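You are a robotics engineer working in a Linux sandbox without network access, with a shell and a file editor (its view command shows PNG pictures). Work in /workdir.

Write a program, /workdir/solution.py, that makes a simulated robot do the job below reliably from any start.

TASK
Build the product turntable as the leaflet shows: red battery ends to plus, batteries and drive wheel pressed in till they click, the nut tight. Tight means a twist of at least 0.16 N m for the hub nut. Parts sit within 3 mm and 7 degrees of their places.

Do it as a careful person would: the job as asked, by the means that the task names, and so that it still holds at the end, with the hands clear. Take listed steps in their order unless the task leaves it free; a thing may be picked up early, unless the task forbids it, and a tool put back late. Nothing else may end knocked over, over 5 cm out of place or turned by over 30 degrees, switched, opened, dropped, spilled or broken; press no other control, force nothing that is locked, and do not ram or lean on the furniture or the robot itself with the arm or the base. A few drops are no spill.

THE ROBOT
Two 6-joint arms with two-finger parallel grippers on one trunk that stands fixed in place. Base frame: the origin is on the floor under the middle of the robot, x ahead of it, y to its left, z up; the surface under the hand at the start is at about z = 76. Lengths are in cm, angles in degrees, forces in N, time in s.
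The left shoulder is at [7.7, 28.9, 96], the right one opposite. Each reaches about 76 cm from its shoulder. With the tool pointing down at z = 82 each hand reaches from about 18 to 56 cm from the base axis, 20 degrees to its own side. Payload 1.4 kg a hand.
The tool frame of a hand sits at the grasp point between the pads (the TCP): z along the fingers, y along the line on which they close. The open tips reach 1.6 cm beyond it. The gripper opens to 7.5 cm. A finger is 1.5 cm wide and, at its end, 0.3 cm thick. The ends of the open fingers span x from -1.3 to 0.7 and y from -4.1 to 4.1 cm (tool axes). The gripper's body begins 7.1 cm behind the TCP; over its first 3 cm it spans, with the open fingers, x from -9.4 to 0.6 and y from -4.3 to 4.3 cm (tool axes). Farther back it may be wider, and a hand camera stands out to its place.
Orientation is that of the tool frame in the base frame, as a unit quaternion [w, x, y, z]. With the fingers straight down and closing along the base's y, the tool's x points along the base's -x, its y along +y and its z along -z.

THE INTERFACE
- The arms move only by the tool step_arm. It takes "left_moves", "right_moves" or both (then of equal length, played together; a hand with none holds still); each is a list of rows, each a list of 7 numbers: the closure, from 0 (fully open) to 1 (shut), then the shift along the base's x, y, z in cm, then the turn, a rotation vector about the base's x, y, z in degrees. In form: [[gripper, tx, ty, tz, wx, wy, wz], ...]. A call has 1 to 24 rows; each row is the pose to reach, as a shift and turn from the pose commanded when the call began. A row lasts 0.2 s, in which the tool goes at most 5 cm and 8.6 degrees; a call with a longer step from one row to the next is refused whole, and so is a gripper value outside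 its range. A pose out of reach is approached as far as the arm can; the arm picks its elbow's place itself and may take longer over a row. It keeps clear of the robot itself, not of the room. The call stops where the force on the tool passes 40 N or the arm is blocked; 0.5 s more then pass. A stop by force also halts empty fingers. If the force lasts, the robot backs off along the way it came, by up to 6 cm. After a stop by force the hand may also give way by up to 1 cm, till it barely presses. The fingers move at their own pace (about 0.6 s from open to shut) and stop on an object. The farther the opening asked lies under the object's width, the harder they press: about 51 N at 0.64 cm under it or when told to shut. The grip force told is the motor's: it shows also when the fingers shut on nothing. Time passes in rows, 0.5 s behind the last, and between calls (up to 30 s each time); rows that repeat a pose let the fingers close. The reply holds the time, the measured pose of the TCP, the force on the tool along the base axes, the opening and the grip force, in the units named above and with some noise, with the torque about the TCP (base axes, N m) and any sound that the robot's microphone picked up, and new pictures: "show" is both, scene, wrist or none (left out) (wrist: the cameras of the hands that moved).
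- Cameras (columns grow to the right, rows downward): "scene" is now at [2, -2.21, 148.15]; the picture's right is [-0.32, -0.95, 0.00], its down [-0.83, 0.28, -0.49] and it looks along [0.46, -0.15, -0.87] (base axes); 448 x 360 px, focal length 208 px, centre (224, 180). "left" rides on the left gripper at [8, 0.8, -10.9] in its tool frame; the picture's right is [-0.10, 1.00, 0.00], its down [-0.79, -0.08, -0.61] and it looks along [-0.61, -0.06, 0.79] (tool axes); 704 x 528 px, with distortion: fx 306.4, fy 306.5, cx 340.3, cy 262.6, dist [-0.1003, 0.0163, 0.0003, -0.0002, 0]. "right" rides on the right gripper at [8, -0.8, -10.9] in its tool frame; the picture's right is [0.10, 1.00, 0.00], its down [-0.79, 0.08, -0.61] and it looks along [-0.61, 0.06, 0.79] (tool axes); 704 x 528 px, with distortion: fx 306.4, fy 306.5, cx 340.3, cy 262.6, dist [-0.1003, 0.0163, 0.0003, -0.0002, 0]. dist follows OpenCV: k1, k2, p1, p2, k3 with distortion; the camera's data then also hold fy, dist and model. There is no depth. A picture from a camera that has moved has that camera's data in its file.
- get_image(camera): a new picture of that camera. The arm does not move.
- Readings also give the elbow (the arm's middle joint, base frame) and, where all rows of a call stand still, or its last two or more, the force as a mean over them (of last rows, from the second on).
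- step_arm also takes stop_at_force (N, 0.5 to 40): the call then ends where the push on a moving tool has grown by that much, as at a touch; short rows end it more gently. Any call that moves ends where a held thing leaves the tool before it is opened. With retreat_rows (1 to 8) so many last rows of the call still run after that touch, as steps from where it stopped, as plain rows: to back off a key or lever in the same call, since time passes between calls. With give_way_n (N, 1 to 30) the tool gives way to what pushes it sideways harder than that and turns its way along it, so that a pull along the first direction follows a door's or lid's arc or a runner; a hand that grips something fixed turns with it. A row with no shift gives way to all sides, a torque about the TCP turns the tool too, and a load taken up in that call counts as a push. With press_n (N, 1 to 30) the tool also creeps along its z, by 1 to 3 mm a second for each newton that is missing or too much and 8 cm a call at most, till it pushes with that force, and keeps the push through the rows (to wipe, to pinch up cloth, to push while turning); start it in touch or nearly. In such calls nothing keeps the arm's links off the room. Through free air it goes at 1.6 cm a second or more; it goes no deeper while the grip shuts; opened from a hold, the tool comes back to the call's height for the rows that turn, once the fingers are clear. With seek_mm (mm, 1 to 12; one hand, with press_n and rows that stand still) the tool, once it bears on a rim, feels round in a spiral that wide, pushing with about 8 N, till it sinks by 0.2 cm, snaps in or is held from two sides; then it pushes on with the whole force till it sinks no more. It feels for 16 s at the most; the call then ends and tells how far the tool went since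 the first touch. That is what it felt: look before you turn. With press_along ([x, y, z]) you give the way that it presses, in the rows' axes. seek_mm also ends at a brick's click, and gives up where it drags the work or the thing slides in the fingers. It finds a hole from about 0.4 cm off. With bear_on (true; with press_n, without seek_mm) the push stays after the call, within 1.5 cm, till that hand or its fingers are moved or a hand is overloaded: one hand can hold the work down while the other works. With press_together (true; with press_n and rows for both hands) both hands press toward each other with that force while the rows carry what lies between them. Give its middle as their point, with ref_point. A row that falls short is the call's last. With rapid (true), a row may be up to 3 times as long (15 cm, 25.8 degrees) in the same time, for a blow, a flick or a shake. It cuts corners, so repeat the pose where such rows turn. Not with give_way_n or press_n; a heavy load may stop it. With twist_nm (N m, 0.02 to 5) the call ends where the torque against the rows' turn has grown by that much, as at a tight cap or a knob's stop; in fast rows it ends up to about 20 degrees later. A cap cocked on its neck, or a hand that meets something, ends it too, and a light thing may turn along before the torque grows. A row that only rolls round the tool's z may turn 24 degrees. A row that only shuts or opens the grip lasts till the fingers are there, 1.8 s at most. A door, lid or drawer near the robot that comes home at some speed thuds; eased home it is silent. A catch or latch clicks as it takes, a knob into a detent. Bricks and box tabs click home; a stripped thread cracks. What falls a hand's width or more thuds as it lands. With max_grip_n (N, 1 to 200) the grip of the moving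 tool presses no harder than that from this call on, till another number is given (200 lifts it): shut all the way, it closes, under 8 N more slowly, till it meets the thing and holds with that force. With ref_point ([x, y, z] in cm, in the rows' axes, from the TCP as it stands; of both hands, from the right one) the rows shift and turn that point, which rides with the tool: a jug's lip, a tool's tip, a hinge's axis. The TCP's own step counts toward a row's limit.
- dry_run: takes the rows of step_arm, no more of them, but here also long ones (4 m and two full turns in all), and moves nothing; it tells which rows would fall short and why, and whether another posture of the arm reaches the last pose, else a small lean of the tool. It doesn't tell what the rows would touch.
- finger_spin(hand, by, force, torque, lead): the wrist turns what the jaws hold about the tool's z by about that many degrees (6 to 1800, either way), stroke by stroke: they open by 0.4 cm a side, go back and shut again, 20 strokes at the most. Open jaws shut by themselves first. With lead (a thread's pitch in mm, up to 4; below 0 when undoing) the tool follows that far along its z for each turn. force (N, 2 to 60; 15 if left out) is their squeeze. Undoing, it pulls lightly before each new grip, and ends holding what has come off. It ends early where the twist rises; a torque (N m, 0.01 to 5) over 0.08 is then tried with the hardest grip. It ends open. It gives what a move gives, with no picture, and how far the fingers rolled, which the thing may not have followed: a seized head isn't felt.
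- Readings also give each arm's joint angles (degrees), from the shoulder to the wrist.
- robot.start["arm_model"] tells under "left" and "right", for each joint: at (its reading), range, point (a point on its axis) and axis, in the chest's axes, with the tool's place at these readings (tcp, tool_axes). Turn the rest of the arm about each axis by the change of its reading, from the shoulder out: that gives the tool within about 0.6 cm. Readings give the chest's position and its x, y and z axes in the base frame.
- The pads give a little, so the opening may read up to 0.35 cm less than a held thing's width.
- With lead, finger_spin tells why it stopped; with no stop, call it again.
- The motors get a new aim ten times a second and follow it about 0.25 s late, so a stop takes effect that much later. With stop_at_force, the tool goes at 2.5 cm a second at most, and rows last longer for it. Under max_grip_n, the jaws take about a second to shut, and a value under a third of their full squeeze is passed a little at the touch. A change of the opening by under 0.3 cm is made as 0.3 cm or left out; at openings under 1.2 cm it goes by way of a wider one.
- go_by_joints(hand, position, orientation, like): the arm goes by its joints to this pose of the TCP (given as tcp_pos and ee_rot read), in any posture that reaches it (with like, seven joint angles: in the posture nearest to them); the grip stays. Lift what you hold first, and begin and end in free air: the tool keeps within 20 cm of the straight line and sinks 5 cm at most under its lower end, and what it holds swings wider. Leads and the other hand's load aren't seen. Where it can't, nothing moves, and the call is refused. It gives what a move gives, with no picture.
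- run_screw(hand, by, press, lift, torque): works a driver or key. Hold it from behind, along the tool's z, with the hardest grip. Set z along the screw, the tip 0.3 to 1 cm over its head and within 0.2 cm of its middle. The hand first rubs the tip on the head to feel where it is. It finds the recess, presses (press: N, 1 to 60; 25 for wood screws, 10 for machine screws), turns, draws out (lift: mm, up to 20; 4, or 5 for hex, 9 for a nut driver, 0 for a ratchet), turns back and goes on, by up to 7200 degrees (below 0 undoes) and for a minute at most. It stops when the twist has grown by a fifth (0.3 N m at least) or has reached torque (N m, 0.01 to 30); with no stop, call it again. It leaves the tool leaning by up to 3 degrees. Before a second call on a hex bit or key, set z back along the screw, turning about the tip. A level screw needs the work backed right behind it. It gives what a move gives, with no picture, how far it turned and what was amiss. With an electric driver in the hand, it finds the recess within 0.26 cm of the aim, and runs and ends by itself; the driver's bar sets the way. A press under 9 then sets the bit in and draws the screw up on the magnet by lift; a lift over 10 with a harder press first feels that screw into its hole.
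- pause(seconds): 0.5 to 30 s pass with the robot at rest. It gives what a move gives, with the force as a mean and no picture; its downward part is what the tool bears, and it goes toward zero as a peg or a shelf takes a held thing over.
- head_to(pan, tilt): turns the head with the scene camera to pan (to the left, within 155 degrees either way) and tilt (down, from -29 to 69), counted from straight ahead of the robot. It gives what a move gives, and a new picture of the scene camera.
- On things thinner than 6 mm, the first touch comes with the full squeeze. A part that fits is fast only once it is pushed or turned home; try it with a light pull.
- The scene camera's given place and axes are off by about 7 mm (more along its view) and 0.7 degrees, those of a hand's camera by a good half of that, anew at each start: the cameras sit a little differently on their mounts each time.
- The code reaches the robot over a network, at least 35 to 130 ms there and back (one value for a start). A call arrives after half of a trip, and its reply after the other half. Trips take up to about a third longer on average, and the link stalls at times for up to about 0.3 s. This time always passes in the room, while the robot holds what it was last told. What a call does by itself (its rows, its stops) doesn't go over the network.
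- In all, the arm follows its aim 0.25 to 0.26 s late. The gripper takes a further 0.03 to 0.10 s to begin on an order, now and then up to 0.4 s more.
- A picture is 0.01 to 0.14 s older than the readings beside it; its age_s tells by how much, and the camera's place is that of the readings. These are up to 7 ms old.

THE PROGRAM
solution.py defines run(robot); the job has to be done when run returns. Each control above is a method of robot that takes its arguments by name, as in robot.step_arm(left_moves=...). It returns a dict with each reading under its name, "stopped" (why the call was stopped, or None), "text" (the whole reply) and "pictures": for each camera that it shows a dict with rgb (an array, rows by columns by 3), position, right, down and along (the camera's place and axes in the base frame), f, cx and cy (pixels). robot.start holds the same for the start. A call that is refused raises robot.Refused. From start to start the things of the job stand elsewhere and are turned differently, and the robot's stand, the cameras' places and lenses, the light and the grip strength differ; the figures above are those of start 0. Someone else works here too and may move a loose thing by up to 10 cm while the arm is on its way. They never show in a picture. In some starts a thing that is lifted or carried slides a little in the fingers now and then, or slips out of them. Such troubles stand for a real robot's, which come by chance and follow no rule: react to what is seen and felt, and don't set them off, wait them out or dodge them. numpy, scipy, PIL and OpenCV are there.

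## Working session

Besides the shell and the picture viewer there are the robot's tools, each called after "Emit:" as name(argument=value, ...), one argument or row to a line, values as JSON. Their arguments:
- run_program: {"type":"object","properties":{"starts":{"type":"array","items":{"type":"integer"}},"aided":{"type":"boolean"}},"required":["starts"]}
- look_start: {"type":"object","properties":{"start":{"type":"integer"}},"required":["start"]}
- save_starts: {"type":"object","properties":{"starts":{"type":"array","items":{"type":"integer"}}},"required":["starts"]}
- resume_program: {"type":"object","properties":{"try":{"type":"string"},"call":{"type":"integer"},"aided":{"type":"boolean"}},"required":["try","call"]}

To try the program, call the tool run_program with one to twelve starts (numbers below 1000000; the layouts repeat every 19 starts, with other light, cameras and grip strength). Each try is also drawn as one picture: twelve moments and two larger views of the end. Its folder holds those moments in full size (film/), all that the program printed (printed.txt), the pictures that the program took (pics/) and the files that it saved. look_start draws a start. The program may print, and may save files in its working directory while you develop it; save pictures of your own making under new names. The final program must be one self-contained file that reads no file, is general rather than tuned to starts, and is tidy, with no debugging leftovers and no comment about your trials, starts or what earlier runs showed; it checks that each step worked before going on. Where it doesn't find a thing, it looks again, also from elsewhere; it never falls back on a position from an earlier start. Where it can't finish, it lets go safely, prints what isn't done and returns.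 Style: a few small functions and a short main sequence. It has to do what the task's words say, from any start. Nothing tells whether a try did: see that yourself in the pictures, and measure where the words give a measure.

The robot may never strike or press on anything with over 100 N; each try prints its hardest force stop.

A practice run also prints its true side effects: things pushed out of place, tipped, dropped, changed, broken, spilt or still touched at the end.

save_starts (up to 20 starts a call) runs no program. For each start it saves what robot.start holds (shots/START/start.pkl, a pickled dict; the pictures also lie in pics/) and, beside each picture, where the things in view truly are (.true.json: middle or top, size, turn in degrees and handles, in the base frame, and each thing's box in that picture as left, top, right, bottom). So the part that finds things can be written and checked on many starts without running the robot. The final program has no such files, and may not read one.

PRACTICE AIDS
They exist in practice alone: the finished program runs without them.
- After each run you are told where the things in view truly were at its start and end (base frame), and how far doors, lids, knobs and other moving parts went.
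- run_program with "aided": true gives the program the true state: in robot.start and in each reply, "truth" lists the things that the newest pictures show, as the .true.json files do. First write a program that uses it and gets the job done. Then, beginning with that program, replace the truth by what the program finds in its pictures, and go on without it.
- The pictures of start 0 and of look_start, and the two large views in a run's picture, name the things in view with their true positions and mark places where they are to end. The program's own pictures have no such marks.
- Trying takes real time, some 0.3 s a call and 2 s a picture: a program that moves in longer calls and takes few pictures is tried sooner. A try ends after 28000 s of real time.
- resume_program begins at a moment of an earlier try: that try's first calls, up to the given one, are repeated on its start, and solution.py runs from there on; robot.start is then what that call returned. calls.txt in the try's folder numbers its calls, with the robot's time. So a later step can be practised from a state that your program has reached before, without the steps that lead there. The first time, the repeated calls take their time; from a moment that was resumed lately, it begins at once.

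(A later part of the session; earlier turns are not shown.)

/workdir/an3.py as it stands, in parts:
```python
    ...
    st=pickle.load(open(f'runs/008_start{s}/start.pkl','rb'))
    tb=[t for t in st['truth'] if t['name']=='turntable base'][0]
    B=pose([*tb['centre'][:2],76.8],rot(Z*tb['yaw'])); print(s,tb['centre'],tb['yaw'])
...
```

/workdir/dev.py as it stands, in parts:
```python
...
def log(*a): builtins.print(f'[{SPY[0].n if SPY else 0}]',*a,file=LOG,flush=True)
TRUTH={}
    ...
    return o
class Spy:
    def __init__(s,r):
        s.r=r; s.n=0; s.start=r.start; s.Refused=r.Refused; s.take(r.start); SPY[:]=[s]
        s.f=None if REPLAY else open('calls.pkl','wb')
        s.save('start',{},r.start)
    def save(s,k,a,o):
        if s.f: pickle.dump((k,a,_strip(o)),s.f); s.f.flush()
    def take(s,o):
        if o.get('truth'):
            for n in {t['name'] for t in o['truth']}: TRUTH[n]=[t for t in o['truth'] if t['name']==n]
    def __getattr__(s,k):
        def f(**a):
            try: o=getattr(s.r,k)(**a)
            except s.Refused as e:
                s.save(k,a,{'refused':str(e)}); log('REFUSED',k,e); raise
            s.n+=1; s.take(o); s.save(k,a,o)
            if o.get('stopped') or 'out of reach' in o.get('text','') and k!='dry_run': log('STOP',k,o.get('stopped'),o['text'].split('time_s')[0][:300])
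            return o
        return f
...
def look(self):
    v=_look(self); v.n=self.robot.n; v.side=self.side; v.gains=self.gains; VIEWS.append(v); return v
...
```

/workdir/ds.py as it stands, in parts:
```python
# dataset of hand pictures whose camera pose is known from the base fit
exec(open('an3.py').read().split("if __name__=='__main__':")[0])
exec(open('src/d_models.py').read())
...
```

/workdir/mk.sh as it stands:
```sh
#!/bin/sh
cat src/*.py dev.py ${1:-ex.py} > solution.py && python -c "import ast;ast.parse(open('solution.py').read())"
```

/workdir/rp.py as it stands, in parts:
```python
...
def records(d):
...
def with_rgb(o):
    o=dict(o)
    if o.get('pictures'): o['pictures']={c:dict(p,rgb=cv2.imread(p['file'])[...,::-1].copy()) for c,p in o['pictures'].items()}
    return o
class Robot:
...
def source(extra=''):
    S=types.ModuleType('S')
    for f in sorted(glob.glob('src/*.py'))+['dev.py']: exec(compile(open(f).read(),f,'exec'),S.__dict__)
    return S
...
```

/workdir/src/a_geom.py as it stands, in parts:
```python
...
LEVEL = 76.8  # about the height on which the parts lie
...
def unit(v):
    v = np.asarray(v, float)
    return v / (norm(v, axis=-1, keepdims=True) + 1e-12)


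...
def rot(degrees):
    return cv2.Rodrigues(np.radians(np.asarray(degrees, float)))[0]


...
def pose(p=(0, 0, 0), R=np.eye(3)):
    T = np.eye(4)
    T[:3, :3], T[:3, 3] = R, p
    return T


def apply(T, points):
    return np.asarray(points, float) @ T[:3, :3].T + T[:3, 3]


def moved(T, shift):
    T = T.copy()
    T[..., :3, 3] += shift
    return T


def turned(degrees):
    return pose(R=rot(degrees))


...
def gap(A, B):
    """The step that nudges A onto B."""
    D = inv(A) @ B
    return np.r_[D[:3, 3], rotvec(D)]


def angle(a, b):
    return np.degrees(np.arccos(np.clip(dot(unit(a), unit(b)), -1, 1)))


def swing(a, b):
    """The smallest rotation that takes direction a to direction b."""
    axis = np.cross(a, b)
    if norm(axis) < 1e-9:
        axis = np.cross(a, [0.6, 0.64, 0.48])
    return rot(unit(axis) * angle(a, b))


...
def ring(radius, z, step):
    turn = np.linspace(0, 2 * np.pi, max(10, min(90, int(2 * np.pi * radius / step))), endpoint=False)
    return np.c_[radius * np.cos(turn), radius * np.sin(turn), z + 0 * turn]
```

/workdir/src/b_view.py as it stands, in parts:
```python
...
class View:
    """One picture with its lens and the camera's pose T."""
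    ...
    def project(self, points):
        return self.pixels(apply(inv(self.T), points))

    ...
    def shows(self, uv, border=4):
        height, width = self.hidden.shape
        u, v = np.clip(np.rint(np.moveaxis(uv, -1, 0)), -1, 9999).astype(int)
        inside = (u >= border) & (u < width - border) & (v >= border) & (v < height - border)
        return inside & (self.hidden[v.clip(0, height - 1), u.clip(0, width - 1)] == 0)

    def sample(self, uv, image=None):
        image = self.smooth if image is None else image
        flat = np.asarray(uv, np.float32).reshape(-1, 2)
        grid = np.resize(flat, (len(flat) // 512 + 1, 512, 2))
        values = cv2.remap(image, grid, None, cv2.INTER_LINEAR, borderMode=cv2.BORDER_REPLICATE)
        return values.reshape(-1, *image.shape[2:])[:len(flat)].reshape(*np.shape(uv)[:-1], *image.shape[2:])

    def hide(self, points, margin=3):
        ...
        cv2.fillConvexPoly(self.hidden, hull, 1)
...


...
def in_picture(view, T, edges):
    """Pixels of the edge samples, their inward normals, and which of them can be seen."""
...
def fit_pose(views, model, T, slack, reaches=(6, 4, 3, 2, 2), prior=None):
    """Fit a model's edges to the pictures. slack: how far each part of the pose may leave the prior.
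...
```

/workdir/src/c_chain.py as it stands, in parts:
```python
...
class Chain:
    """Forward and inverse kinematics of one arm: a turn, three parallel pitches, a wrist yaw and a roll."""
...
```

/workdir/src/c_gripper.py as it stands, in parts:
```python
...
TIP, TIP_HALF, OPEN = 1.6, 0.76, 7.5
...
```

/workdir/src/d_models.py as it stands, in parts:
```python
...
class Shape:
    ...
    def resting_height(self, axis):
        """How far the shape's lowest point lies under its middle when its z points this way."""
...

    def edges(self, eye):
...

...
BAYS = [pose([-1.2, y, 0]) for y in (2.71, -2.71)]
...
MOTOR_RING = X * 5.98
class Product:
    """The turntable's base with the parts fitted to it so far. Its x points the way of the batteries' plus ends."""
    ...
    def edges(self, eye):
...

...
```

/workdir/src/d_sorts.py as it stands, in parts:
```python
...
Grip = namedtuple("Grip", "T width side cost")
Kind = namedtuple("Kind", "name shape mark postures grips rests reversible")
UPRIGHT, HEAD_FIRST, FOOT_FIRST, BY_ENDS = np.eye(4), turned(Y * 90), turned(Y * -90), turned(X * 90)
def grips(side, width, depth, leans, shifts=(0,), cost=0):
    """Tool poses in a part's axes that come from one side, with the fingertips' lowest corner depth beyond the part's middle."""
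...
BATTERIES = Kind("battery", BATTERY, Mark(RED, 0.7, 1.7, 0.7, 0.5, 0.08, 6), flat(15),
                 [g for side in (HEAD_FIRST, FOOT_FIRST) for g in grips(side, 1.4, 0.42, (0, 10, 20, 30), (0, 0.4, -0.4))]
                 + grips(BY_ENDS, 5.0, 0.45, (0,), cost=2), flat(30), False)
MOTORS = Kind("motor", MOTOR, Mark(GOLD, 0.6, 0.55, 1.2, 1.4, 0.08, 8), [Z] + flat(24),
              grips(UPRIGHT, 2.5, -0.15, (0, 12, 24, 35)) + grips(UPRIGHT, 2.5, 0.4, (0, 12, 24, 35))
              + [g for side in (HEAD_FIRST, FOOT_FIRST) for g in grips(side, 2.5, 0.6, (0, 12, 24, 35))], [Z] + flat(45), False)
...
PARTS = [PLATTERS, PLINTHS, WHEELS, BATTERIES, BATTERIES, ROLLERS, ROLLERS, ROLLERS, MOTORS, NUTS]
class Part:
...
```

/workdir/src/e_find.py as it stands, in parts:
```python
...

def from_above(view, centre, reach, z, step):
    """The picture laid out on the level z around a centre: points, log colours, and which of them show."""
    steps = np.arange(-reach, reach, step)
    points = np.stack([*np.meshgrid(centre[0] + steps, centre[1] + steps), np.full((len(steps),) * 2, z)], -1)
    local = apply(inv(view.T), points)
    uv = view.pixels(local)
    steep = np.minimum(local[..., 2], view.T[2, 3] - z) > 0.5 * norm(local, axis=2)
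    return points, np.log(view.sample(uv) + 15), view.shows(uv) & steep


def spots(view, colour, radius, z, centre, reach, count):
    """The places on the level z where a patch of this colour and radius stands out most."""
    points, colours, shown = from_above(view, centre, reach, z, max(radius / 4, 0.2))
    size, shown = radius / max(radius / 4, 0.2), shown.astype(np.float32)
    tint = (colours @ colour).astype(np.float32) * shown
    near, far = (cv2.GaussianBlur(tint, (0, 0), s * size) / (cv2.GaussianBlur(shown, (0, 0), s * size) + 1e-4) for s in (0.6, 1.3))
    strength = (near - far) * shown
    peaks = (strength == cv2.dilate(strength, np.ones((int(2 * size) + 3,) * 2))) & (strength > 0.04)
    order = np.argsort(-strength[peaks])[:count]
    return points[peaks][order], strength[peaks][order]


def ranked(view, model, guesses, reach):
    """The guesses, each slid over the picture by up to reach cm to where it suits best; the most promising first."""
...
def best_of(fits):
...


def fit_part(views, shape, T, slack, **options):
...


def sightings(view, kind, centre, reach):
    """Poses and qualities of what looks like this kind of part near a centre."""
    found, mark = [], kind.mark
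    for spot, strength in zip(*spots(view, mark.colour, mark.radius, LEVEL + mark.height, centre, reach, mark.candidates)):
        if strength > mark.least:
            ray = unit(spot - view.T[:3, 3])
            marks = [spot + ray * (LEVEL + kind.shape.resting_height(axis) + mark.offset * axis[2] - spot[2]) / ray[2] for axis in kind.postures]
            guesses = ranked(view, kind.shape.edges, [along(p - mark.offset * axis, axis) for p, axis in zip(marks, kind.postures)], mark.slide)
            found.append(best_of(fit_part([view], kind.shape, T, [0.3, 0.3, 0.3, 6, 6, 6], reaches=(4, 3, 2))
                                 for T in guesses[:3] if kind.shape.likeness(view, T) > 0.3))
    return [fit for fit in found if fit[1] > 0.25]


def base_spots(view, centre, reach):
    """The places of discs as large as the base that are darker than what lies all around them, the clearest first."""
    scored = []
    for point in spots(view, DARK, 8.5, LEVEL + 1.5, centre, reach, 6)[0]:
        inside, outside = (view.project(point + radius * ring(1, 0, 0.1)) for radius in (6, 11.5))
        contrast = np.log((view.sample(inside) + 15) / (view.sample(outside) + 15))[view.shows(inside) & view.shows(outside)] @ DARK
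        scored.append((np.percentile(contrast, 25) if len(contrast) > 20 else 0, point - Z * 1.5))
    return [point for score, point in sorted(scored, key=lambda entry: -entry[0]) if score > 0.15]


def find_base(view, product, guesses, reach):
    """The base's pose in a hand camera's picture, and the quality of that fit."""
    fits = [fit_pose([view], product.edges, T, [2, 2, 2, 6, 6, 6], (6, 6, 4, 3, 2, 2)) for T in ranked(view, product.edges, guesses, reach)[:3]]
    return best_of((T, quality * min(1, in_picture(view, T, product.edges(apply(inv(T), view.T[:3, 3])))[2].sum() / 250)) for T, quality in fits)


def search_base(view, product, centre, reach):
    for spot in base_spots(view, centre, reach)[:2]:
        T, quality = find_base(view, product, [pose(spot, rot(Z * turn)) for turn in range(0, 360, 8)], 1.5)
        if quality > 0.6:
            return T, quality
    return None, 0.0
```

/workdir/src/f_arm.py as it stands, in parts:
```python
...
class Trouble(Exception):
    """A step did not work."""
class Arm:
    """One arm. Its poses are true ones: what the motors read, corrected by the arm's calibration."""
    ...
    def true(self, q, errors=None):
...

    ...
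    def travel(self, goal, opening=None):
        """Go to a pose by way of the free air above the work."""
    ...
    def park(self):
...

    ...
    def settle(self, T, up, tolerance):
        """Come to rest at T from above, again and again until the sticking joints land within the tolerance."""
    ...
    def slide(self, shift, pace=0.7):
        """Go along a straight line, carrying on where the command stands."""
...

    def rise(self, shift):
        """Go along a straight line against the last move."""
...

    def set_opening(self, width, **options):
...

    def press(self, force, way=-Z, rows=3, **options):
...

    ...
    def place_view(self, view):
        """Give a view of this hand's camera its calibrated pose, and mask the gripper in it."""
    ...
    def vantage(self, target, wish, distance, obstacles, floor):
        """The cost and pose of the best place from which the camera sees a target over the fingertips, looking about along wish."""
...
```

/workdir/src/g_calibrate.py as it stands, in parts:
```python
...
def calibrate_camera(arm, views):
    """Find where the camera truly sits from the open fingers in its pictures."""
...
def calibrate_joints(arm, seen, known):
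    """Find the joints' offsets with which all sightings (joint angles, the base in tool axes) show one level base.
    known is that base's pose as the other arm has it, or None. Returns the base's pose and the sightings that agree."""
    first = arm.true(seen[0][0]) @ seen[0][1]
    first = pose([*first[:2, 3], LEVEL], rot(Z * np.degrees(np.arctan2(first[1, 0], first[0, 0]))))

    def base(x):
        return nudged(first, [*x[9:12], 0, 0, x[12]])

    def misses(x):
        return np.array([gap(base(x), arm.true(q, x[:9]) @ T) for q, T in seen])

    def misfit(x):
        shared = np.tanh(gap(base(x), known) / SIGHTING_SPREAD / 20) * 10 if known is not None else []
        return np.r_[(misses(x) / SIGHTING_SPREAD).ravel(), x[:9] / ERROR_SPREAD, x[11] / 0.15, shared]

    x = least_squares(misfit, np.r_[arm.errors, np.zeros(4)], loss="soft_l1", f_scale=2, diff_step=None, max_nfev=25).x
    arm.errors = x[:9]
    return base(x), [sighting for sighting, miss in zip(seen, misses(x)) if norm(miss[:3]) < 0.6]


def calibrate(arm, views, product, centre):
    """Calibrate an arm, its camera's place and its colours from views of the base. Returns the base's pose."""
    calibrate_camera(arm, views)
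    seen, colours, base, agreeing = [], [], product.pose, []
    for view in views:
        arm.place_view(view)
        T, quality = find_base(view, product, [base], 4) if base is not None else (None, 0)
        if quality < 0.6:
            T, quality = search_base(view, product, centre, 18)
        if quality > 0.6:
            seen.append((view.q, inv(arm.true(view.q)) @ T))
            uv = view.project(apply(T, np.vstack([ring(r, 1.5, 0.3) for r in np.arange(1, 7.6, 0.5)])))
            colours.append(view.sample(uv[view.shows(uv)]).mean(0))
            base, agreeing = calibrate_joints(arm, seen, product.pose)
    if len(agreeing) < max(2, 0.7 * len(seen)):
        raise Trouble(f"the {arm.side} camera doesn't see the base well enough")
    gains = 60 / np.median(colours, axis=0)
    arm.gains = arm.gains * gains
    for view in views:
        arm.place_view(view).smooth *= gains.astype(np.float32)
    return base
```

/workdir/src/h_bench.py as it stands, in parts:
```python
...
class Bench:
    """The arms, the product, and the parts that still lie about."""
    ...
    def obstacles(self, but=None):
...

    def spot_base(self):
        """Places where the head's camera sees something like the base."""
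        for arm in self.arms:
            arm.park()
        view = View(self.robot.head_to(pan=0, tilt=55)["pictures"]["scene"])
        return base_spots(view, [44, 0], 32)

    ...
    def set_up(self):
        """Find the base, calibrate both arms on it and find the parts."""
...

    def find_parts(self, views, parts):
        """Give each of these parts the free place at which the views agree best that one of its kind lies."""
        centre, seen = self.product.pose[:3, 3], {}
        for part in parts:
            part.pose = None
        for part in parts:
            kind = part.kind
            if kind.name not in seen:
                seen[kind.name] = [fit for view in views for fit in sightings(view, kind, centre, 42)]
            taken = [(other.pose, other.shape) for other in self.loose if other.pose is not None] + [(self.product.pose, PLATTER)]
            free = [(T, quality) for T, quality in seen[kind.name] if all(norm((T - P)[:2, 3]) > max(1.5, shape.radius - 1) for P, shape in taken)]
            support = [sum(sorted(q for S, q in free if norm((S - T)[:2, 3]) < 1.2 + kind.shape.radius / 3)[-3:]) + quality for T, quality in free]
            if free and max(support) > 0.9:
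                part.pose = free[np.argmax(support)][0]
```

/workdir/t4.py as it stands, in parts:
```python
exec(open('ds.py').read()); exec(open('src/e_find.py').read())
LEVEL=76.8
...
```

View /workdir/v/a.png

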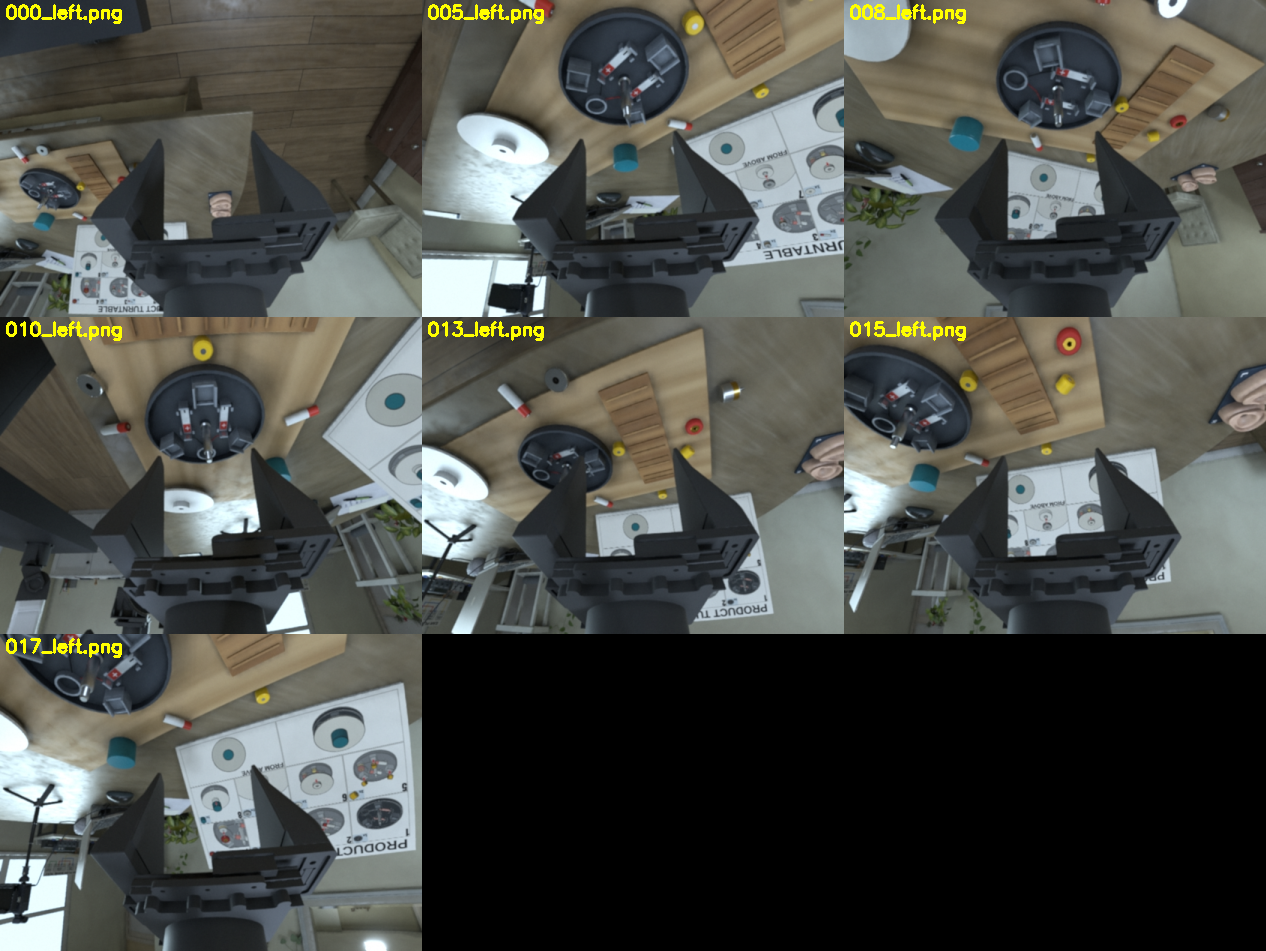

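```bash
cd /workdir && python - <<'EOF'
s=open('src/e_find.py').read()
s=s.replace("""    points, colours, shown = from_above(view, centre, reach, z, max(radius / 4, 0.2))
    size, shown = radius / max(radius / 4, 0.2), shown.astype(np.float32)
""","""    step = np.clip(radius / 4, 0.2, 0.6)
    points, colours, shown = from_above(view, centre, reach, z, step)
    size, shown = radius / step, shown.astype(np.float32)
""")
open('src/e_find.py','w').write(s)
EOF
cat > t7.py <<'EOF'
from rp import *
S=source()
d='runs/011_start10'
r=records(d)
ims=[]
for k,a,o in r:
    if k=='get_image':
        v=S.View(with_rgb(o)['pictures']['left'])
        print(S.spots(v,S.DARK,8.5,78.3,[51,2],18,5),S.base_spots(v,[51,2],18))
        print(S.search_base(v,S.Product(),[51,2],18))
        P,C,sh=S.from_above(v,[51,2],18,78.3,.12)
        ims.append(((np.exp(C)-15)*(.5+.5*sh[...,None]))[...,::-1].clip(0,255).astype('uint8'))
cv2.imwrite('v/a.png',np.vstack([np.hstack(ims[:3]),np.hstack(ims[3:])]))
EOF
python t7.py
```

```text
(array([[ 49.8,   3.8,  78.3],
       [ 68.4,  -6.4,  78.3],
       [ 33. , -16. ,  78.3]]), array([0.17, 0.05, 0.04], dtype=float32)) [array([49.8,  3.8, 76.8])]
(None, 0.0)
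(array([[49.8,  2. , 78.3],
       [68.4, -5.8, 78.3]]), array([0.18, 0.05], dtype=float32)) [array([49.8,  2. , 76.8])]
(None, 0.0)
(array([[33. , 16.4, 78.3],
       [67.8, -8.2, 78.3],
       [50.4,  3.2, 78.3]]), array([0.18, 0.15, 0.15], dtype=float32)) [array([50.4,  3.2, 76.8])]
(array([[ 0.05,  1.  ,  0.05, 51.38],
       [-1.  ,  0.05, -0.  ,  2.7 ],
       [-0.  , -0.05,  1.  , 75.92],
       [ 0.  ,  0.  ,  0.  ,  1.  ]]), 0.8128049128797907)
(array([[52.2,  2.6, 78.3]]), array([0.28], dtype=float32)) []
(None, 0.0)
(array([[44.4,  0.8, 78.3]]), array([0.18], dtype=float32)) []
(None, 0.0)
(array([[49.2,  3.8, 78.3],
       [68.4, -5.2, 78.3]]), array([0.25, 0.15], dtype=float32)) [array([49.2,  3.8, 76.8])]
(None, 0.0)
```

View /workdir/v/a.png

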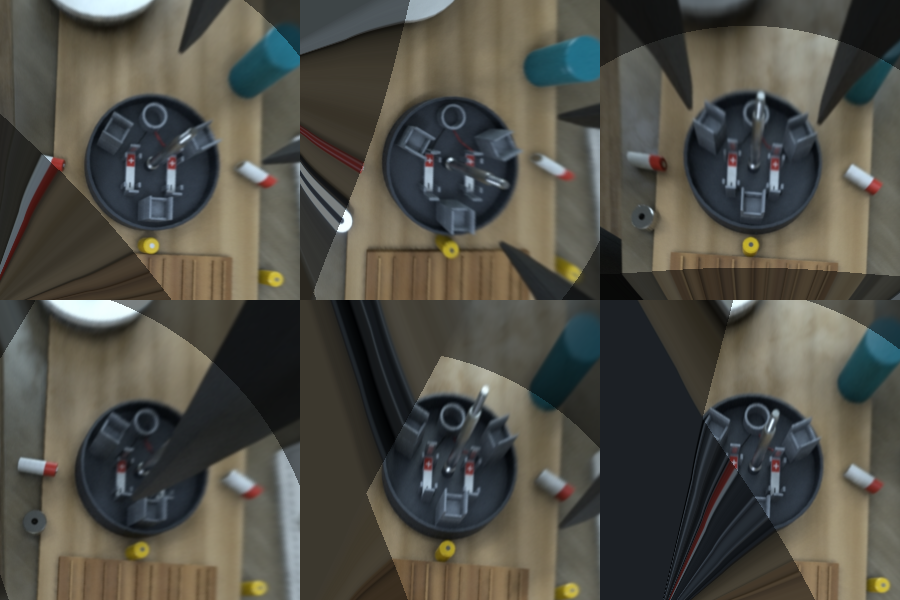

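```bash
cd /workdir && python - <<'EOF'
s=open('src/e_find.py').read()
a=s.index('def find_base'); 
s=s[:a]+'''def find_base(view, product, guesses, reach):
    """The base's pose in a hand camera's picture, and the quality of that fit."""
    guesses = [moved(T, (T - view.T)[:3, 3] * farther) for T in guesses for farther in (0, 0.05, -0.05)]
    fit = None, 0.0
    for T in ranked(view, product.edges, guesses, reach)[:4]:
        if fit[1] < 0.7:
            T, quality = fit_pose([view], product.edges, T, [2, 2, 2, 6, 6, 6], (6, 6, 4, 3, 2, 2))
            fit = best_of([fit, (T, quality * min(1, in_picture(view, T, product.edges(apply(inv(T), view.T[:3, 3])))[2].sum() / 250))])
    return fit


def search_base(view, product, centre, reach):
    spots = base_spots(view, centre, reach)[:2]
    return find_base(view, product, [pose(spot, rot(Z * turn)) for spot in spots for turn in range(0, 360, 8)], 1.8)
'''
open('src/e_find.py','w').write(s)
s=open('src/g_calibrate.py').read()
a=s.index('def calibrate(arm')
s=s[:a]+'''def calibrate(arm, views, product, centre):
    """Calibrate an arm, its camera's place and its colours from views of the base. Returns the base's pose."""
    calibrate_camera(arm, views)
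    seen, colours, base, agreeing = {}, [], product.pose, 0
    for view in views + views:
        arm.place_view(view)
        if view not in seen:
            T, quality = search_base(view, product, centre, 18) if base is None else find_base(view, product, [base], 2 if seen else 5)
            if quality > 0.6:
                seen[view] = view.q, inv(arm.true(view.q)) @ T
                uv = view.project(apply(T, np.vstack([ring(r, 1.5, 0.3) for r in np.arange(1, 7.6, 0.5)])))
                colours.append(view.sample(uv[view.shows(uv)]).mean(0))
                base, agreeing = calibrate_joints(arm, list(seen.values()), product.pose)
    if agreeing < max(2, 0.7 * len(seen)):
        raise Trouble(f"the {arm.side} camera doesn't see the base well enough")
    gains = 60 / np.median(colours, axis=0)
    arm.gains = arm.gains * gains
    for view in views:
        arm.place_view(view).smooth *= gains.astype(np.float32)
    return base
'''
s=s.replace("return base(x), [sighting for sighting, miss in zip(seen, misses(x)) if norm(miss[:3]) < 0.6]","return base(x), sum(norm(misses(x)[:, :3], axis=1) < 0.6)")
s=s.replace("Returns the base's pose and the sightings that agree.","Returns the base's pose and how many sightings agree.")
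open('src/g_calibrate.py','w').write(s)

s=open('src/h_bench.py').read()
a=s.index('    def find_parts')
s=s[:a]+'''    def find_parts(self, views, parts):
        """Give each of these parts the free place at which the views agree best that one of its kind lies."""
        centre, seen = self.product.pose[:3, 3], {}
        for part in parts:
            part.pose = None
        for part in parts:
            kind = part.kind
            if kind.name not in seen:
                seen[kind.name] = [s for view in views for s in sightings(view, kind, centre, 42)]
            free = [s for s in seen[kind.name] if not self.is_taken(s)]
            support, T = max((agreed(s, free, kind.shape) for s in free), key=lambda entry: entry[0], default=(0, None))
            part.pose = T if support > 0.9 else None

    def is_taken(self, sighting):
        """Whether a sighting falls on the base or on a part that is known already."""
        known = [(part.pose, part.shape) for part in self.loose if part.pose is not None]
        return norm((sighting.T - self.product.pose)[:2, 3]) < 7.5 or any(off_ray(sighting, T[:3, 3]) < max(1.4, shape.radius - 1) for T, shape in known)
'''
open('src/h_bench.py','w').write(s)

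s=open('src/e_find.py').read()
s=s.replace('''def from_above(''','''Sighting = namedtuple("Sighting", "T quality view")


def from_above(''',1)
s=s.replace('''    """Poses and qualities of what looks like this kind of part near a centre."""''','''    """What looks like this kind of part near a centre."""''')
s=s.replace('''    return [fit for fit in found if fit[1] > 0.25]
''','''    return [Sighting(T, quality, view) for T, quality in found if quality > 0.25]


def firmness(sighting):
    """A sighting fixes a place well across its ray and poorly along it."""
    ray = unit((sighting.T - sighting.view.T)[:3, 3])
    return np.eye(3) - 0.7 * np.outer(ray, ray)


def off_ray(sighting, point):
    return norm(firmness(sighting) @ (sighting.T[:3, 3] - point))


def agreed(sighting, others, shape):
    """How well the other sightings bear this one out, and its pose moved to where their rays meet."""
    point = sighting.T[:3, 3]
    for _ in range(2):
        near = sorted((s for s in others if s is sighting or off_ray(s, point) < 0.9 + shape.radius / 4), key=lambda s: -s.quality)
        weights = [firmness(s) @ firmness(s) * s.quality ** 2 for s in near]
        point = np.linalg.solve(sum(weights), sum(W @ s.T[:3, 3] for W, s in zip(weights, near)))
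    return sum(s.quality for s in near[:3]) + sighting.quality, pose(point, sighting.T[:3, :3])
''')
open('src/e_find.py','w').write(s)
EOF
cat > ev.py <<'EOF'
from rp import *
import sys,time
def truth_of(rec):
    T=[]
    for k,a,o in rec:
        for t in o.get('truth') or []:
            if not any(t['name']==u['name'] and t['centre']==u['centre'] for u in T): T.append(t)
    return T
if __name__=='__main__':
  for d in sys.argv[1:]:
    S=source(); R=Robot(d); R.warned=True; t0=time.time()
    b=S.Bench(S.Spy(R))
    try: b.set_up()
    except (End,S.Trouble) as e: print(d,repr(e))
    T=truth_of(R.rec)
    if b.product.pose is None: continue
    off=b.product.pose[:3,3]-[t for t in T if t['name']=='turntable base'][0]['centre']; off[2]=0
    print(d,'%.0fs'%(time.time()-t0),'offset',off,[a.errors for a in b.arms])
    out=[]
    for p in b.loose:
        if p.pose is None: out.append(p.kind.name+' NONE'); continue
        c=p.pose[:3,3]+(p.pose[:3,2]*.6 if p.kind.name=='motor' else 0)-off
        t=min([t for t in T if t['name']==p.kind.name],key=lambda t:np.linalg.norm(c-t['centre']))
        out.append(f"{p.kind.name[:5]} {np.round(c-t['centre'],1)} t{S.angle(p.pose[:3,2],S.Z):.0f}/{t.get('tilt')}")
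    print('   ',' | '.join(out))
EOF
python ev.py runs/011_start10 runs/011_start0 & python ev.py runs/011_start3 runs/011_start4; wait
```

```text
runs/011_start10 End()
runs/011_start10 6s offset [1.86 0.13 0.  ] [array([-0.  , -0.13, -0.82, -2.35,  1.15,  0.91,  0.  ,  0.  ,  0.06]), array([0., 0., 0., 0., 0., 0., 0., 0., 0.])]
    platter NONE | plinth NONE | drive wheel NONE | battery NONE | battery NONE | roller NONE | roller NONE | roller NONE | motor NONE | hub nut NONE
runs/011_start3 39s offset [0.84 0.88 0.  ] [array([-1.37,  1.63, -1.96,  5.48,  3.73, -0.55,  0.38, -0.17,  0.03]), array([ 0.  , -0.38, -0.66, -2.08, -0.3 ,  0.13,  0.  , -0.  ,  0.09])]
    platt [ 0.4 -0.8  0.4] t1/0 | plint [ 0.5 -0.3  0. ] t0/0 | drive [-1.2  0.4  0. ] t2/0 | batte [-0.3  0.8 -0.1] t89/0 | batte [ 0.6 -0.5 -0.1] t87/0 | rolle [-0.1 -0.1 -0.3] t89/13 | rolle [ 0.7  0.1 -0.6] t90/0 | rolle [-1.1  0.6  0. ] t1/90 | motor [ 0.3 -0.9  0.6] t90/90 | hub n [-1.2  0.9 -0. ] t2/0Traceback (most recent call last):
  File "/workdir/ev.py", line 13, in <module>
    try: b.set_up()
         ~~~~~~~~^^
  File "src/h_bench.py", line 44, in set_up
    views = self.look_around(arm, centre, SURVEY)
  File "src/h_bench.py", line 37, in look_around
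    views.append(arm.look())
                 ~~~~~~~~^^
  File "dev.py", line 36, in look
    v=_look(self); v.n=self.robot.n; v.side=self.side; v.gains=self.gains; VIEWS.append(v); return v
  File "src/f_arm.py", line 126, in look
    view = View(self.robot.get_image(camera=self.side)["pictures"][self.side], self.gains)
                ~~~~~~~~~~~~~~~~~~~~~~~~~~~~~~~~~~~~~~~~~~~~~~~~~~^^^^^^^^^^^
KeyError: 'left'
Traceback (most recent call last):
  File "/workdir/ev.py", line 13, in <module>
    try: b.set_up()
         ~~~~~~~~^^
  File "src/h_bench.py", line 44, in set_up
    views = self.look_around(arm, centre, SURVEY)
  File "src/h_bench.py", line 37, in look_around
    views.append(arm.look())
                 ~~~~~~~~^^
  File "dev.py", line 36, in look
    v=_look(self); v.n=self.robot.n; v.side=self.side; v.gains=self.gains; VIEWS.append(v); return v
  File "src/f_arm.py", line 126, in look
    view = View(self.robot.get_image(camera=self.side)["pictures"][self.side], self.gains)
                ~~~~~~~~~~~~~~~~~~~~~~~~~~~~~~~~~~~~~~~~~~~~~~~~~~^^^^^^^^^^^
KeyError: 'left'
```

```bash
cd /workdir
cat > src/i_plan.py <<'EOF'


# ---------------------------------------------------------------- choosing arm and grip

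ROOM = 0.9  # how much wider than a part the fingers open for it
Carry = namedtuple("Carry", "arm grip start end")


def alike(kind, T):
    """The poses in which a part looks as it does at T."""
    up = T[2, :3]
    T = T @ turned(Z * np.degrees(np.arctan2(up[1], up[0])))
    return np.array([T @ turned(X * flip) @ turned(Z * turn) for flip in (0, 180)[:1 + kind.reversible] for turn in range(0, 360, 10)])


def holds(arms, kind, T, obstacles):
    """For each arm and grip: the lowest cost of holding a part at T that way, and the part's pose for it."""
    poses, floor = alike(kind, T), T[2, 3] - kind.shape.resting_height(T[:3, 2])
    costs = np.array([arm.costs(poses @ grip.T, obstacles, floor, grip.width, grip.width + ROOM) + grip.cost / 2
                      for arm in arms for grip in kind.grips])
    return costs.min(1), poses[costs.argmin(1)]


def plan(arms, kind, start, end, rests, obstacles):
    """The first carry of the easiest way from start to end, which may lead over resting places; and whether it is the whole way."""
    places = [holds(arms, kind, T, obstacles) for T in (start, end)]
    if (places[0][0] + places[1][0]).min() > 6:
        places += [holds(arms, kind, T, obstacles) for T in rests()]
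    costs = np.array([cost for cost, _ in places])
    steps = np.array([(cost + costs).min(1) for cost in costs]) + 6
    left = steps[:, 1] * (np.arange(len(places)) != 1) if np.isfinite(steps[1, 1]) else None
    if left is None:
        raise Trouble(f"no arm reaches the place of the {kind.name}")
    for _ in range(3):
        left = np.minimum(left, (steps + left).min(1))
    to = 1 + np.argmin((steps[0] + left)[1:])
    if not np.isfinite(left[0]):
        raise Trouble(f"no arm can take the {kind.name} to its place")
    way = np.argmin(costs[0] + costs[to])
    log('plan', kind.name, 'to', to, 'arm', arms[way // len(kind.grips)].side, 'grip', way % len(kind.grips), costs[0][way], costs[to][way], 'total', left[0])
    return Carry(arms[way // len(kind.grips)], kind.grips[way % len(kind.grips)], places[0][1][way], places[to][1][way]), to == 1
EOF
cat > src/j_handle.py <<'EOF'


# ---------------------------------------------------------------- taking and carrying a part

def backed(T, distance):
    return T @ pose(-Z * distance)


def refit(view, shape, T, slide, slack):
    """The pose of a shape that lies within about slide cm of T in the picture, and the quality of that fit."""
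    guesses = [T] + ranked(view, shape.edges, [T], slide)
    return best_of(fit_part([view], shape, guess, slack, prior=guess, reaches=(4, 3, 2, 2)) for guess in guesses)


class Hand:
    """An arm at work on one part."""

    def __init__(self, bench, part, carry):
        self.bench, self.part, self.shape = bench, part, part.shape
        self.arm, self.grip, self.hold = carry.arm, carry.grip, None
        part.pose = carry.start

    def see_part(self):
        T, quality = refit(self.arm.look(), self.shape, self.part.pose, 1.0, [0.2, 0.2, 0.2, 1.5, 1.5, 1.5])
        log('see_part', quality, (T - self.part.pose)[:3, 3], angle(T[:3, 2], self.part.pose[:3, 2]))
        if quality < 0.35:
            raise Trouble(f"the {self.part.kind.name} isn't where it was")
        self.part.pose = T
        return T @ self.grip.T

    def take(self):
        arm, grip = self.arm, self.grip
        arm.other.park()
        arm.travel(backed(self.part.pose @ grip.T, 5), grip.width + ROOM)
        goal = self.see_part()
        arm.settle(backed(goal, 2.8), -goal[:3, 2], 0.15)
        goal = self.see_part()
        arm.slide((goal - arm.pose)[:3, 3])
        goal = self.see_part()
        log('at part', gap(goal, arm.pose))
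        seen = inv(arm.pose) @ self.part.pose
        arm.set_opening(0, max_grip_n=self.part.kind.squeeze)
        log('width', arm.width, grip.width, arm.reply[arm.side + '_grip_force'])
        self.hold = pose(seen[:3, 3] * [1, 0, 1], grip.T[:3, :3].T)
        self.check_width()
        arm.load = apply(self.hold, self.shape.points)
        arm.rise(Z * 4)
        self.see_hold(arm.look())

    def check_width(self):
        if not -0.55 < self.arm.width - self.grip.width < 0.25:
            raise Trouble(f"the {self.part.kind.name} isn't held as it should be")

    def see_hold(self, view):
        """Find how the part sits in the fingers, and mask it in the view."""
        self.check_width()
        tool, closing = self.arm.pose, abs(self.hold[1, :3])
        gripper, view.hidden = view.hidden, np.zeros_like(view.hidden)
        T, quality = refit(view, self.shape, tool @ self.hold, 0.8, np.r_[0.2 - 0.15 * closing, 0.5 + 2 * closing])
        log('hold', quality, gap(self.hold, inv(tool) @ T), (inv(tool) @ T)[:3, 3])
        self.hold, self.part.pose, view.hidden = inv(tool) @ T, T, gripper
        view.hide(self.part.points())

    def bring(self, seat, hover):
        """Bring the part to hover cm over its seat in the base, as the hand's camera sees both."""
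        arm, product = self.arm, self.bench.product
        arm.travel(product.pose @ moved(seat, Z * (hover + 2)) @ inv(self.hold))
        for attempt in range(6):
            view = arm.look()
            self.see_hold(view)
            self.bench.see_base(view)
            miss = (inv(product.pose) @ self.part.pose - moved(seat, Z * hover))[:3]
            log('miss', miss[:, 3], np.degrees(miss[:, 2]))
            if norm(miss[:2, 3]) < 0.07 + 0.02 * attempt and abs(miss[2, 3]) < 0.3 and norm(miss[:, 2]) < 0.04:
                return
            arm.settle(product.pose @ moved(seat, Z * hover) @ inv(self.hold), product.pose[:3, 2], 0.06)
        raise Trouble(f"the {self.part.kind.name} doesn't come to rest over its place")

    def let_go(self):
        self.arm.set_opening(self.grip.width + 0.6)
        self.arm.load = np.zeros((0, 3))
        self.arm.rise(-self.arm.pose[:3, 2] * 3.5)
EOF
python - <<'EOF'
s=open('src/d_sorts.py').read()
s=s.replace('"name shape mark postures grips rests reversible")','"name shape mark postures grips rests reversible squeeze", defaults=[200])')
open('src/d_sorts.py','w').write(s)
s=open('src/h_bench.py').read()
s+='''
    def see_base(self, view):
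        T, quality = find_base(view, self.product, [self.product.pose], 1.5)
        log('base', quality, None if T is None else gap(self.product.pose, T))
        if quality < 0.5:
            raise Trouble("the base isn't where it was")
        self.product.pose = T

    def inspect(self, arm, part):
        """Look at a part closely from two sides."""
        arm.other.park()
        kind, seen = part.kind, []
        for turn in (-45, 45):
            target = part.pose[:3, 3]
            wish = rot(Z * turn) @ unit((target - arm.chain.foot) * [1, 1, 0]) * 0.55 - Z
            cost, T = arm.vantage(target, wish, 17 + 0.8 * kind.shape.radius, self.obstacles(), target[2] + 2)
            arm.travel(T, OPEN)
            found = [s for s in sightings(arm.look(), kind, target, 5 + kind.shape.radius) if off_ray(s, target) < 2.5]
            log('inspect', kind.name, cost, [(s.T[:3, 3], s.T[:3, 2], round(s.quality, 2)) for s in found])
            seen += sorted(found, key=lambda s: off_ray(s, target) / 5 - s.quality)[:1]
        part.pose, quality = fused(seen, kind.shape)
        log('fused', part.pose[:3, 3], part.pose[:3, 2], quality)
'''
open('src/h_bench.py','w').write(s)
s=open('src/e_find.py').read()
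s=s.replace('''def base_spots''','''def fused(seen, shape):
    """One pose for sightings of a part, and its quality. Each view is turned by what it takes for its ray to meet the others."""
    point = agreed(seen[0], seen, shape)[1][:3, 3]
    for sighting in seen:
        eye = sighting.view.T[:3, 3]
        sighting.view.T = pose(eye, swing(sighting.T[:3, 3] - eye, point - eye) @ sighting.view.T[:3, :3])
    return best_of(fit_part([s.view for s in seen], shape, pose(point, T[:3, :3]), [0.3, 0.3, 0.3, 8, 8, 8], reaches=(4, 3, 2, 2)) for T, _, _ in seen)


def base_spots''',1)
open('src/e_find.py','w').write(s)
s=open('dev.py').read()
s=s.replace("""            if o.get('stopped') or 'out of reach' in o.get('text','') and k!='dry_run': log('STOP',k,o.get('stopped'),o['text'].split('time_s')[0][:300])""",
"""            extra=[l for l in o.get('text','').split('\\n') if l.strip() and not l.startswith(QUIET)]
            if (o.get('stopped') or extra) and k!='get_image': log('>>',k,o.get('stopped'),' / '.join(extra)[:400])""")
s=s.replace("class Spy:","QUIET=('time_s','left_','right_','chest','head pan','picture','Picture','truth')\nclass Spy:")
s+='''
def save_state(b,tag):
    arms=[{k:v for k,v in a.__dict__.items() if k not in('robot','other','reply')} for a in b.arms]
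    names={id(k.shape):i for i,k in enumerate(PARTS)}
    for a in arms: a['chain']=a['chain'].__dict__
    pickle.dump(dict(arms=arms,base=b.product.pose,fitted=[(names[id(s)],T) for s,T in b.product.fitted],loose=[(names[id(p.shape)],p.pose) for p in b.loose]),open(f'state_{tag}.pkl','wb'))
    log('STATE',tag,'call',b.robot.n)
def load_state(robot,path):
    d=pickle.load(open(path,'rb')); b=Bench.__new__(Bench); b.robot=robot; b.product=Product(); b.views=[]; b.failures=[]
    b.arms=[Arm.__new__(Arm) for _ in range(2)]
    for a,o,s in zip(b.arms,b.arms[::-1],d['arms']):
        c=Chain.__new__(Chain); c.__dict__.update(s['chain']); a.__dict__.update(s); a.chain=c; a.robot=robot; a.other=o
    b.product.pose=d['base']; b.product.fitted=[(PARTS[i].shape,T) for i,T in d['fitted']]; b.loose=[]
    for i,T in d['loose']: b.loose.append(Part(PARTS[i])); b.loose[-1].pose=T
    return b
def rel_truth(name):
    B=TRUTH['turntable base'][0]; R=rot(Z*B['yaw'])
    return [(R.T@(np.array(t['centre'])-B['centre'])+Z*3.9,t['yaw']-B['yaw'],t.get('tilt')) for t in TRUTH.get(name,[]) if norm(np.array(t['centre'])[:2]-B['centre'][:2])<9]
'''
open('dev.py','w').write(s)
EOF
cat > ex.py <<'EOF'
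def run(robot):
    b=Bench(Spy(robot)); b.set_up(); save_state(b,0)
    seats=[(BATTERIES,T@pose(Z*1.95,rot(Y*90)),1.4,25) for T in BAYS]+[(MOTORS,pose(MOTOR_RING+Z*1.6),1.6,8)]
    for i,(kind,seat,hover,force) in enumerate(seats):
        part=[p for p in b.loose if p.kind is kind][0]
        carry,whole=plan(b.arms,kind,part.pose,b.product.pose@seat,lambda:[],b.obstacles(part))
        b.inspect(carry.arm,part)
        carry,whole=plan([carry.arm],kind,part.pose,b.product.pose@seat,lambda:[],b.obstacles(part))
        s=inv(b.product.pose)@carry.end
        h=Hand(b,part,carry); h.take(); h.bring(s,hover); arm=h.arm
        for f in (4,force,force):
            arm.press(f,-b.product.pose[:3,2])
            log('pressed',f,(inv(b.product.pose)@arm.pose@h.hold)[:3,3],arm.reply[arm.side+'_ft_force'],arm.width)
            v=arm.look(); h.see_hold(v); b.see_base(v); log('seen',(inv(b.product.pose)@part.pose)[:3,[3,2]].T.ravel(),rel_truth(kind.name))
        h.let_go(); arm.look(); log('after',rel_truth(kind.name))
        b.loose.remove(part); b.product.fitted.append((kind.shape,s)); save_state(b,i+1)
EOF
./mk.sh
```

```text
(no output)
```

Emit:
run_program(
  starts=[0],
  aided=true,
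)

```text
start 0: the program crashed; ended at 7 s after 3 calls; force stops 0; side effects: none; picture: runs/012_start0/film.png
truly, at the start (base frame, cm): turntable base middle [41.5, -11.7, 80.7], turned -91.0 degrees; roller middle [29.9, 8.8, 77.8], turned -118.0 degrees; roller middle [36.4, 0.4, 78.4], turned -101.0 degrees; roller middle [43.0, 1.8, 78.5], turned 127.0 degrees; motor middle [44.8, 13.9, 78.4], turned -25.0 degrees; platter middle [37.9, -41.4, 78.2], turned 21.0 degrees; plinth middle [54.5, -5.6, 78.9], turned 80.0 degrees; battery middle [55.4, -23.7, 77.5], turned 148.0 degrees; battery middle [55.0, -13.6, 77.5], turned 97.0 degrees; drive wheel middle [40.2, 10.5, 77.3], turned 69.0 degrees; hub nut middle [51.3, 13.8, 77.5], turned -80.0 degrees; ribbed parts board middle [42.6, 3.3, 77.2], turned -91.0 degrees; birch work board middle [43.4, -14.0, 76.4], turned -91.0 degrees; table tripod middle [60.1, -67.8, 94.2], turned -90.0 degrees; mobile phone middle [55.3, -75.5, 108.4], turned -112.0 degrees; demonstration ear block middle [56.5, 38.4, 78.1], turned -90.0 degrees
truly, at the end (base frame, cm): turntable base middle [41.5, -11.7, 80.7], turned -91.0 degrees; roller middle [29.9, 8.8, 77.8], turned -118.0 degrees; roller middle [36.4, 0.4, 78.4], turned -101.0 degrees; roller middle [43.0, 1.8, 78.5], turned 127.0 degrees; motor middle [44.8, 13.9, 78.4], turned -25.0 degrees; platter middle [37.9, -41.4, 78.2], turned 21.0 degrees; plinth middle [54.5, -5.6, 78.9], turned 80.0 degrees; battery middle [55.4, -23.7, 77.5], turned 148.0 degrees; battery middle [55.0, -13.6, 77.5], turned 97.0 degrees; drive wheel middle [40.2, 10.5, 77.3], turned 69.0 degrees; hub nut middle [51.3, 13.8, 77.5], turned -80.0 degrees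; table tripod middle [60.1, -67.8, 94.2], turned -90.0 degrees; mobile phone middle [55.3, -75.5, 108.4], turned -112.0 degrees; ribbed parts board middle [42.6, 3.3, 77.2], turned -91.0 degrees; birch work board middle [43.4, -14.0, 76.4], turned -91.0 degrees
truly, parts that move: camera swivel arm turns from -90 (shut) to 90 (open) degrees: -0 at the start, -0 to -0 on the way, -0 at the end
Traceback (most recent call last):
  File "solution.py", line 1158, in run
    b=Bench(Spy(robot)); b.set_up(); save_state(b,0)
                         ~~~~~~~~^^
  File "solution.py", line 932, in set_up
    views = self.look_around(arm, centre, SURVEY)
  File "solution.py", line 924, in look_around
    arm.travel(T, OPEN)
    ~~~~~~~~~~^^^^^^^^^
  File "solution.py", line 750, in travel
    self.follow([self.within_limits(T) + self.sag for T in stops])
    ~~~~~~~~~~~^^^^^^^^^^^^^^^^^^^^^^^^^^^^^^^^^^^^^^^^^^^^^^^^^^^
  File "solution.py", line 735, in follow
    self.step(path[first:first + 24])
    ~~~~~~~~~^^^^^^^^^^^^^^^^^^^^^^^^
  File "solution.py", line 719, in step
    raise Trouble(f"the {self.side} arm was stopped: {self.reply['stopped'] or 'out of reach'}")
<run_path>.Trouble: the left arm was stopped: out of reach
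```

```bash
cd /workdir && python - <<'EOF'
s=open('src/e_find.py').read()
s=s.replace("""        scored.append((np.percentile(contrast, 25) if len(contrast) > 20 else 0, point - Z * 1.5))
""","""        if len(contrast) > 20 and abs(point - centre)[:2].max() < reach - 1:
            scored.append((np.percentile(contrast, 25), point - Z * 1.5))
""")
open('src/e_find.py','w').write(s)
s=open('src/h_bench.py').read()
s=s.replace("base_spots(view, [44, 0], 32)","base_spots(view, np.array([48, 0, LEVEL]), 28)")
open('src/h_bench.py','w').write(s)
EOF
cat > t7.py <<'EOF'
from rp import *
S=source()
for d in sorted(glob.glob('runs/01[12]*')):
    r=records(d)
    o=with_rgb([o for k,a,o in r if k=='head_to'][0])
    v=S.View(o['pictures']['scene'])
    print(d,S.base_spots(v,np.array([48,0,76.8]),28))
EOF
python t7.py; ./mk.sh
```

```text
runs/011_start0 []
runs/011_start10 [array([53.6,  2.6, 76.8])]
runs/011_start3 [array([ 42.2, -16.6,  76.8])]
runs/011_start4 [array([50. ,  0.8, 76.8])]
runs/012_start0 [array([ 43.4, -11.8,  76.8])]
```

Emit:
run_program(
  starts=[0],
  aided=true,
)

```text
start 0: the program crashed; ended at 127 s after 54 calls; force stops 1, the hardest at 40 N; side effects: none; picture: runs/013_start0/film.png
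truly, at the start (base frame, cm): turntable base middle [41.5, -11.7, 80.7], turned -91.0 degrees; roller middle [29.9, 8.8, 77.8], turned -118.0 degrees; roller middle [36.4, 0.4, 78.4], turned -101.0 degrees; roller middle [43.0, 1.8, 78.5], turned 127.0 degrees; motor middle [44.8, 13.9, 78.4], turned -25.0 degrees; platter middle [37.9, -41.4, 78.2], turned 21.0 degrees; plinth middle [54.5, -5.6, 78.9], turned 80.0 degrees; battery middle [55.4, -23.7, 77.5], turned 148.0 degrees; battery middle [55.0, -13.6, 77.5], turned 97.0 degrees; drive wheel middle [40.2, 10.5, 77.3], turned 69.0 degrees; hub nut middle [51.3, 13.8, 77.5], turned -80.0 degrees; ribbed parts board middle [42.6, 3.3, 77.2], turned -91.0 degrees; birch work board middle [43.4, -14.0, 76.4], turned -91.0 degrees; table tripod middle [60.1, -67.8, 94.2], turned -90.0 degrees; mobile phone middle [55.3, -75.5, 108.4], turned -112.0 degrees; demonstration ear block middle [56.5, 38.4, 78.1], turned -90.0 degrees
truly, at the end (base frame, cm): turntable base middle [41.5, -11.7, 80.7], turned -90.0 degrees; roller middle [29.9, 8.8, 77.8], turned -118.0 degrees; roller middle [36.4, 0.4, 78.4], turned -101.0 degrees; roller middle [43.0, 1.8, 78.5], turned 127.0 degrees; motor middle [44.8, 13.9, 78.4], turned -25.0 degrees; platter middle [37.9, -41.4, 78.2], turned 21.0 degrees; plinth middle [54.5, -5.6, 78.9], turned 80.0 degrees; battery middle [44.2, -10.5, 78.7], turned -91.0 degrees; battery middle [55.0, -13.6, 77.5], turned 97.0 degrees; drive wheel middle [40.2, 10.5, 77.3], turned 69.0 degrees; hub nut middle [51.3, 13.8, 77.5], turned -80.0 degrees; birch work board middle [43.4, -14.0, 76.4], turned -91.0 degrees; ribbed parts board middle [42.6, 3.3, 77.2], turned -91.0 degrees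; turntable leaflet middle [75.0, -2.2, 89.3], turned -96.0 degrees; demonstration ear block middle [56.5, 38.4, 78.1], turned -90.0 degrees
truly, parts that move: camera swivel arm turns from -90 (shut) to 90 (open) degrees: -0 at the start, -0 to -0 on the way, -0 at the end; right mouse button slides from 0 (shut) to 1 (open) mm: -0 at the start, -0 to -0 on the way, -0 at the end; mouse wheel turns from 0 (shut) to 360 (open) degrees: -0 at the start, -0 to -0 on the way, -0 at the end
Traceback (most recent call last):
  File "solution.py", line 1172, in run
    h.let_go(); arm.look(); log('after',rel_truth(kind.name))
    ~~~~~~~~^^
  File "solution.py", line 1097, in let_go
    self.arm.set_opening(self.grip.width + 0.6)
    ~~~~~~~~~~~~~~~~~~~~^^^^^^^^^^^^^^^^^^^^^^^
  File "solution.py", line 787, in set_opening
    self.step([self.aim] * 2, **options)
    ~~~~~~~~~^^^^^^^^^^^^^^^^^^^^^^^^^^^
  File "solution.py", line 720, in step
    raise Trouble(f"the {self.side} arm was stopped: {self.reply['stopped'] or 'out of reach'}")
<run_path>.Trouble: the right arm was stopped: stopped in row 1 (right hand): the force on the tool passed its limit at 40 N (the readings are from after the stop); the commanded pose is now the measured one
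```

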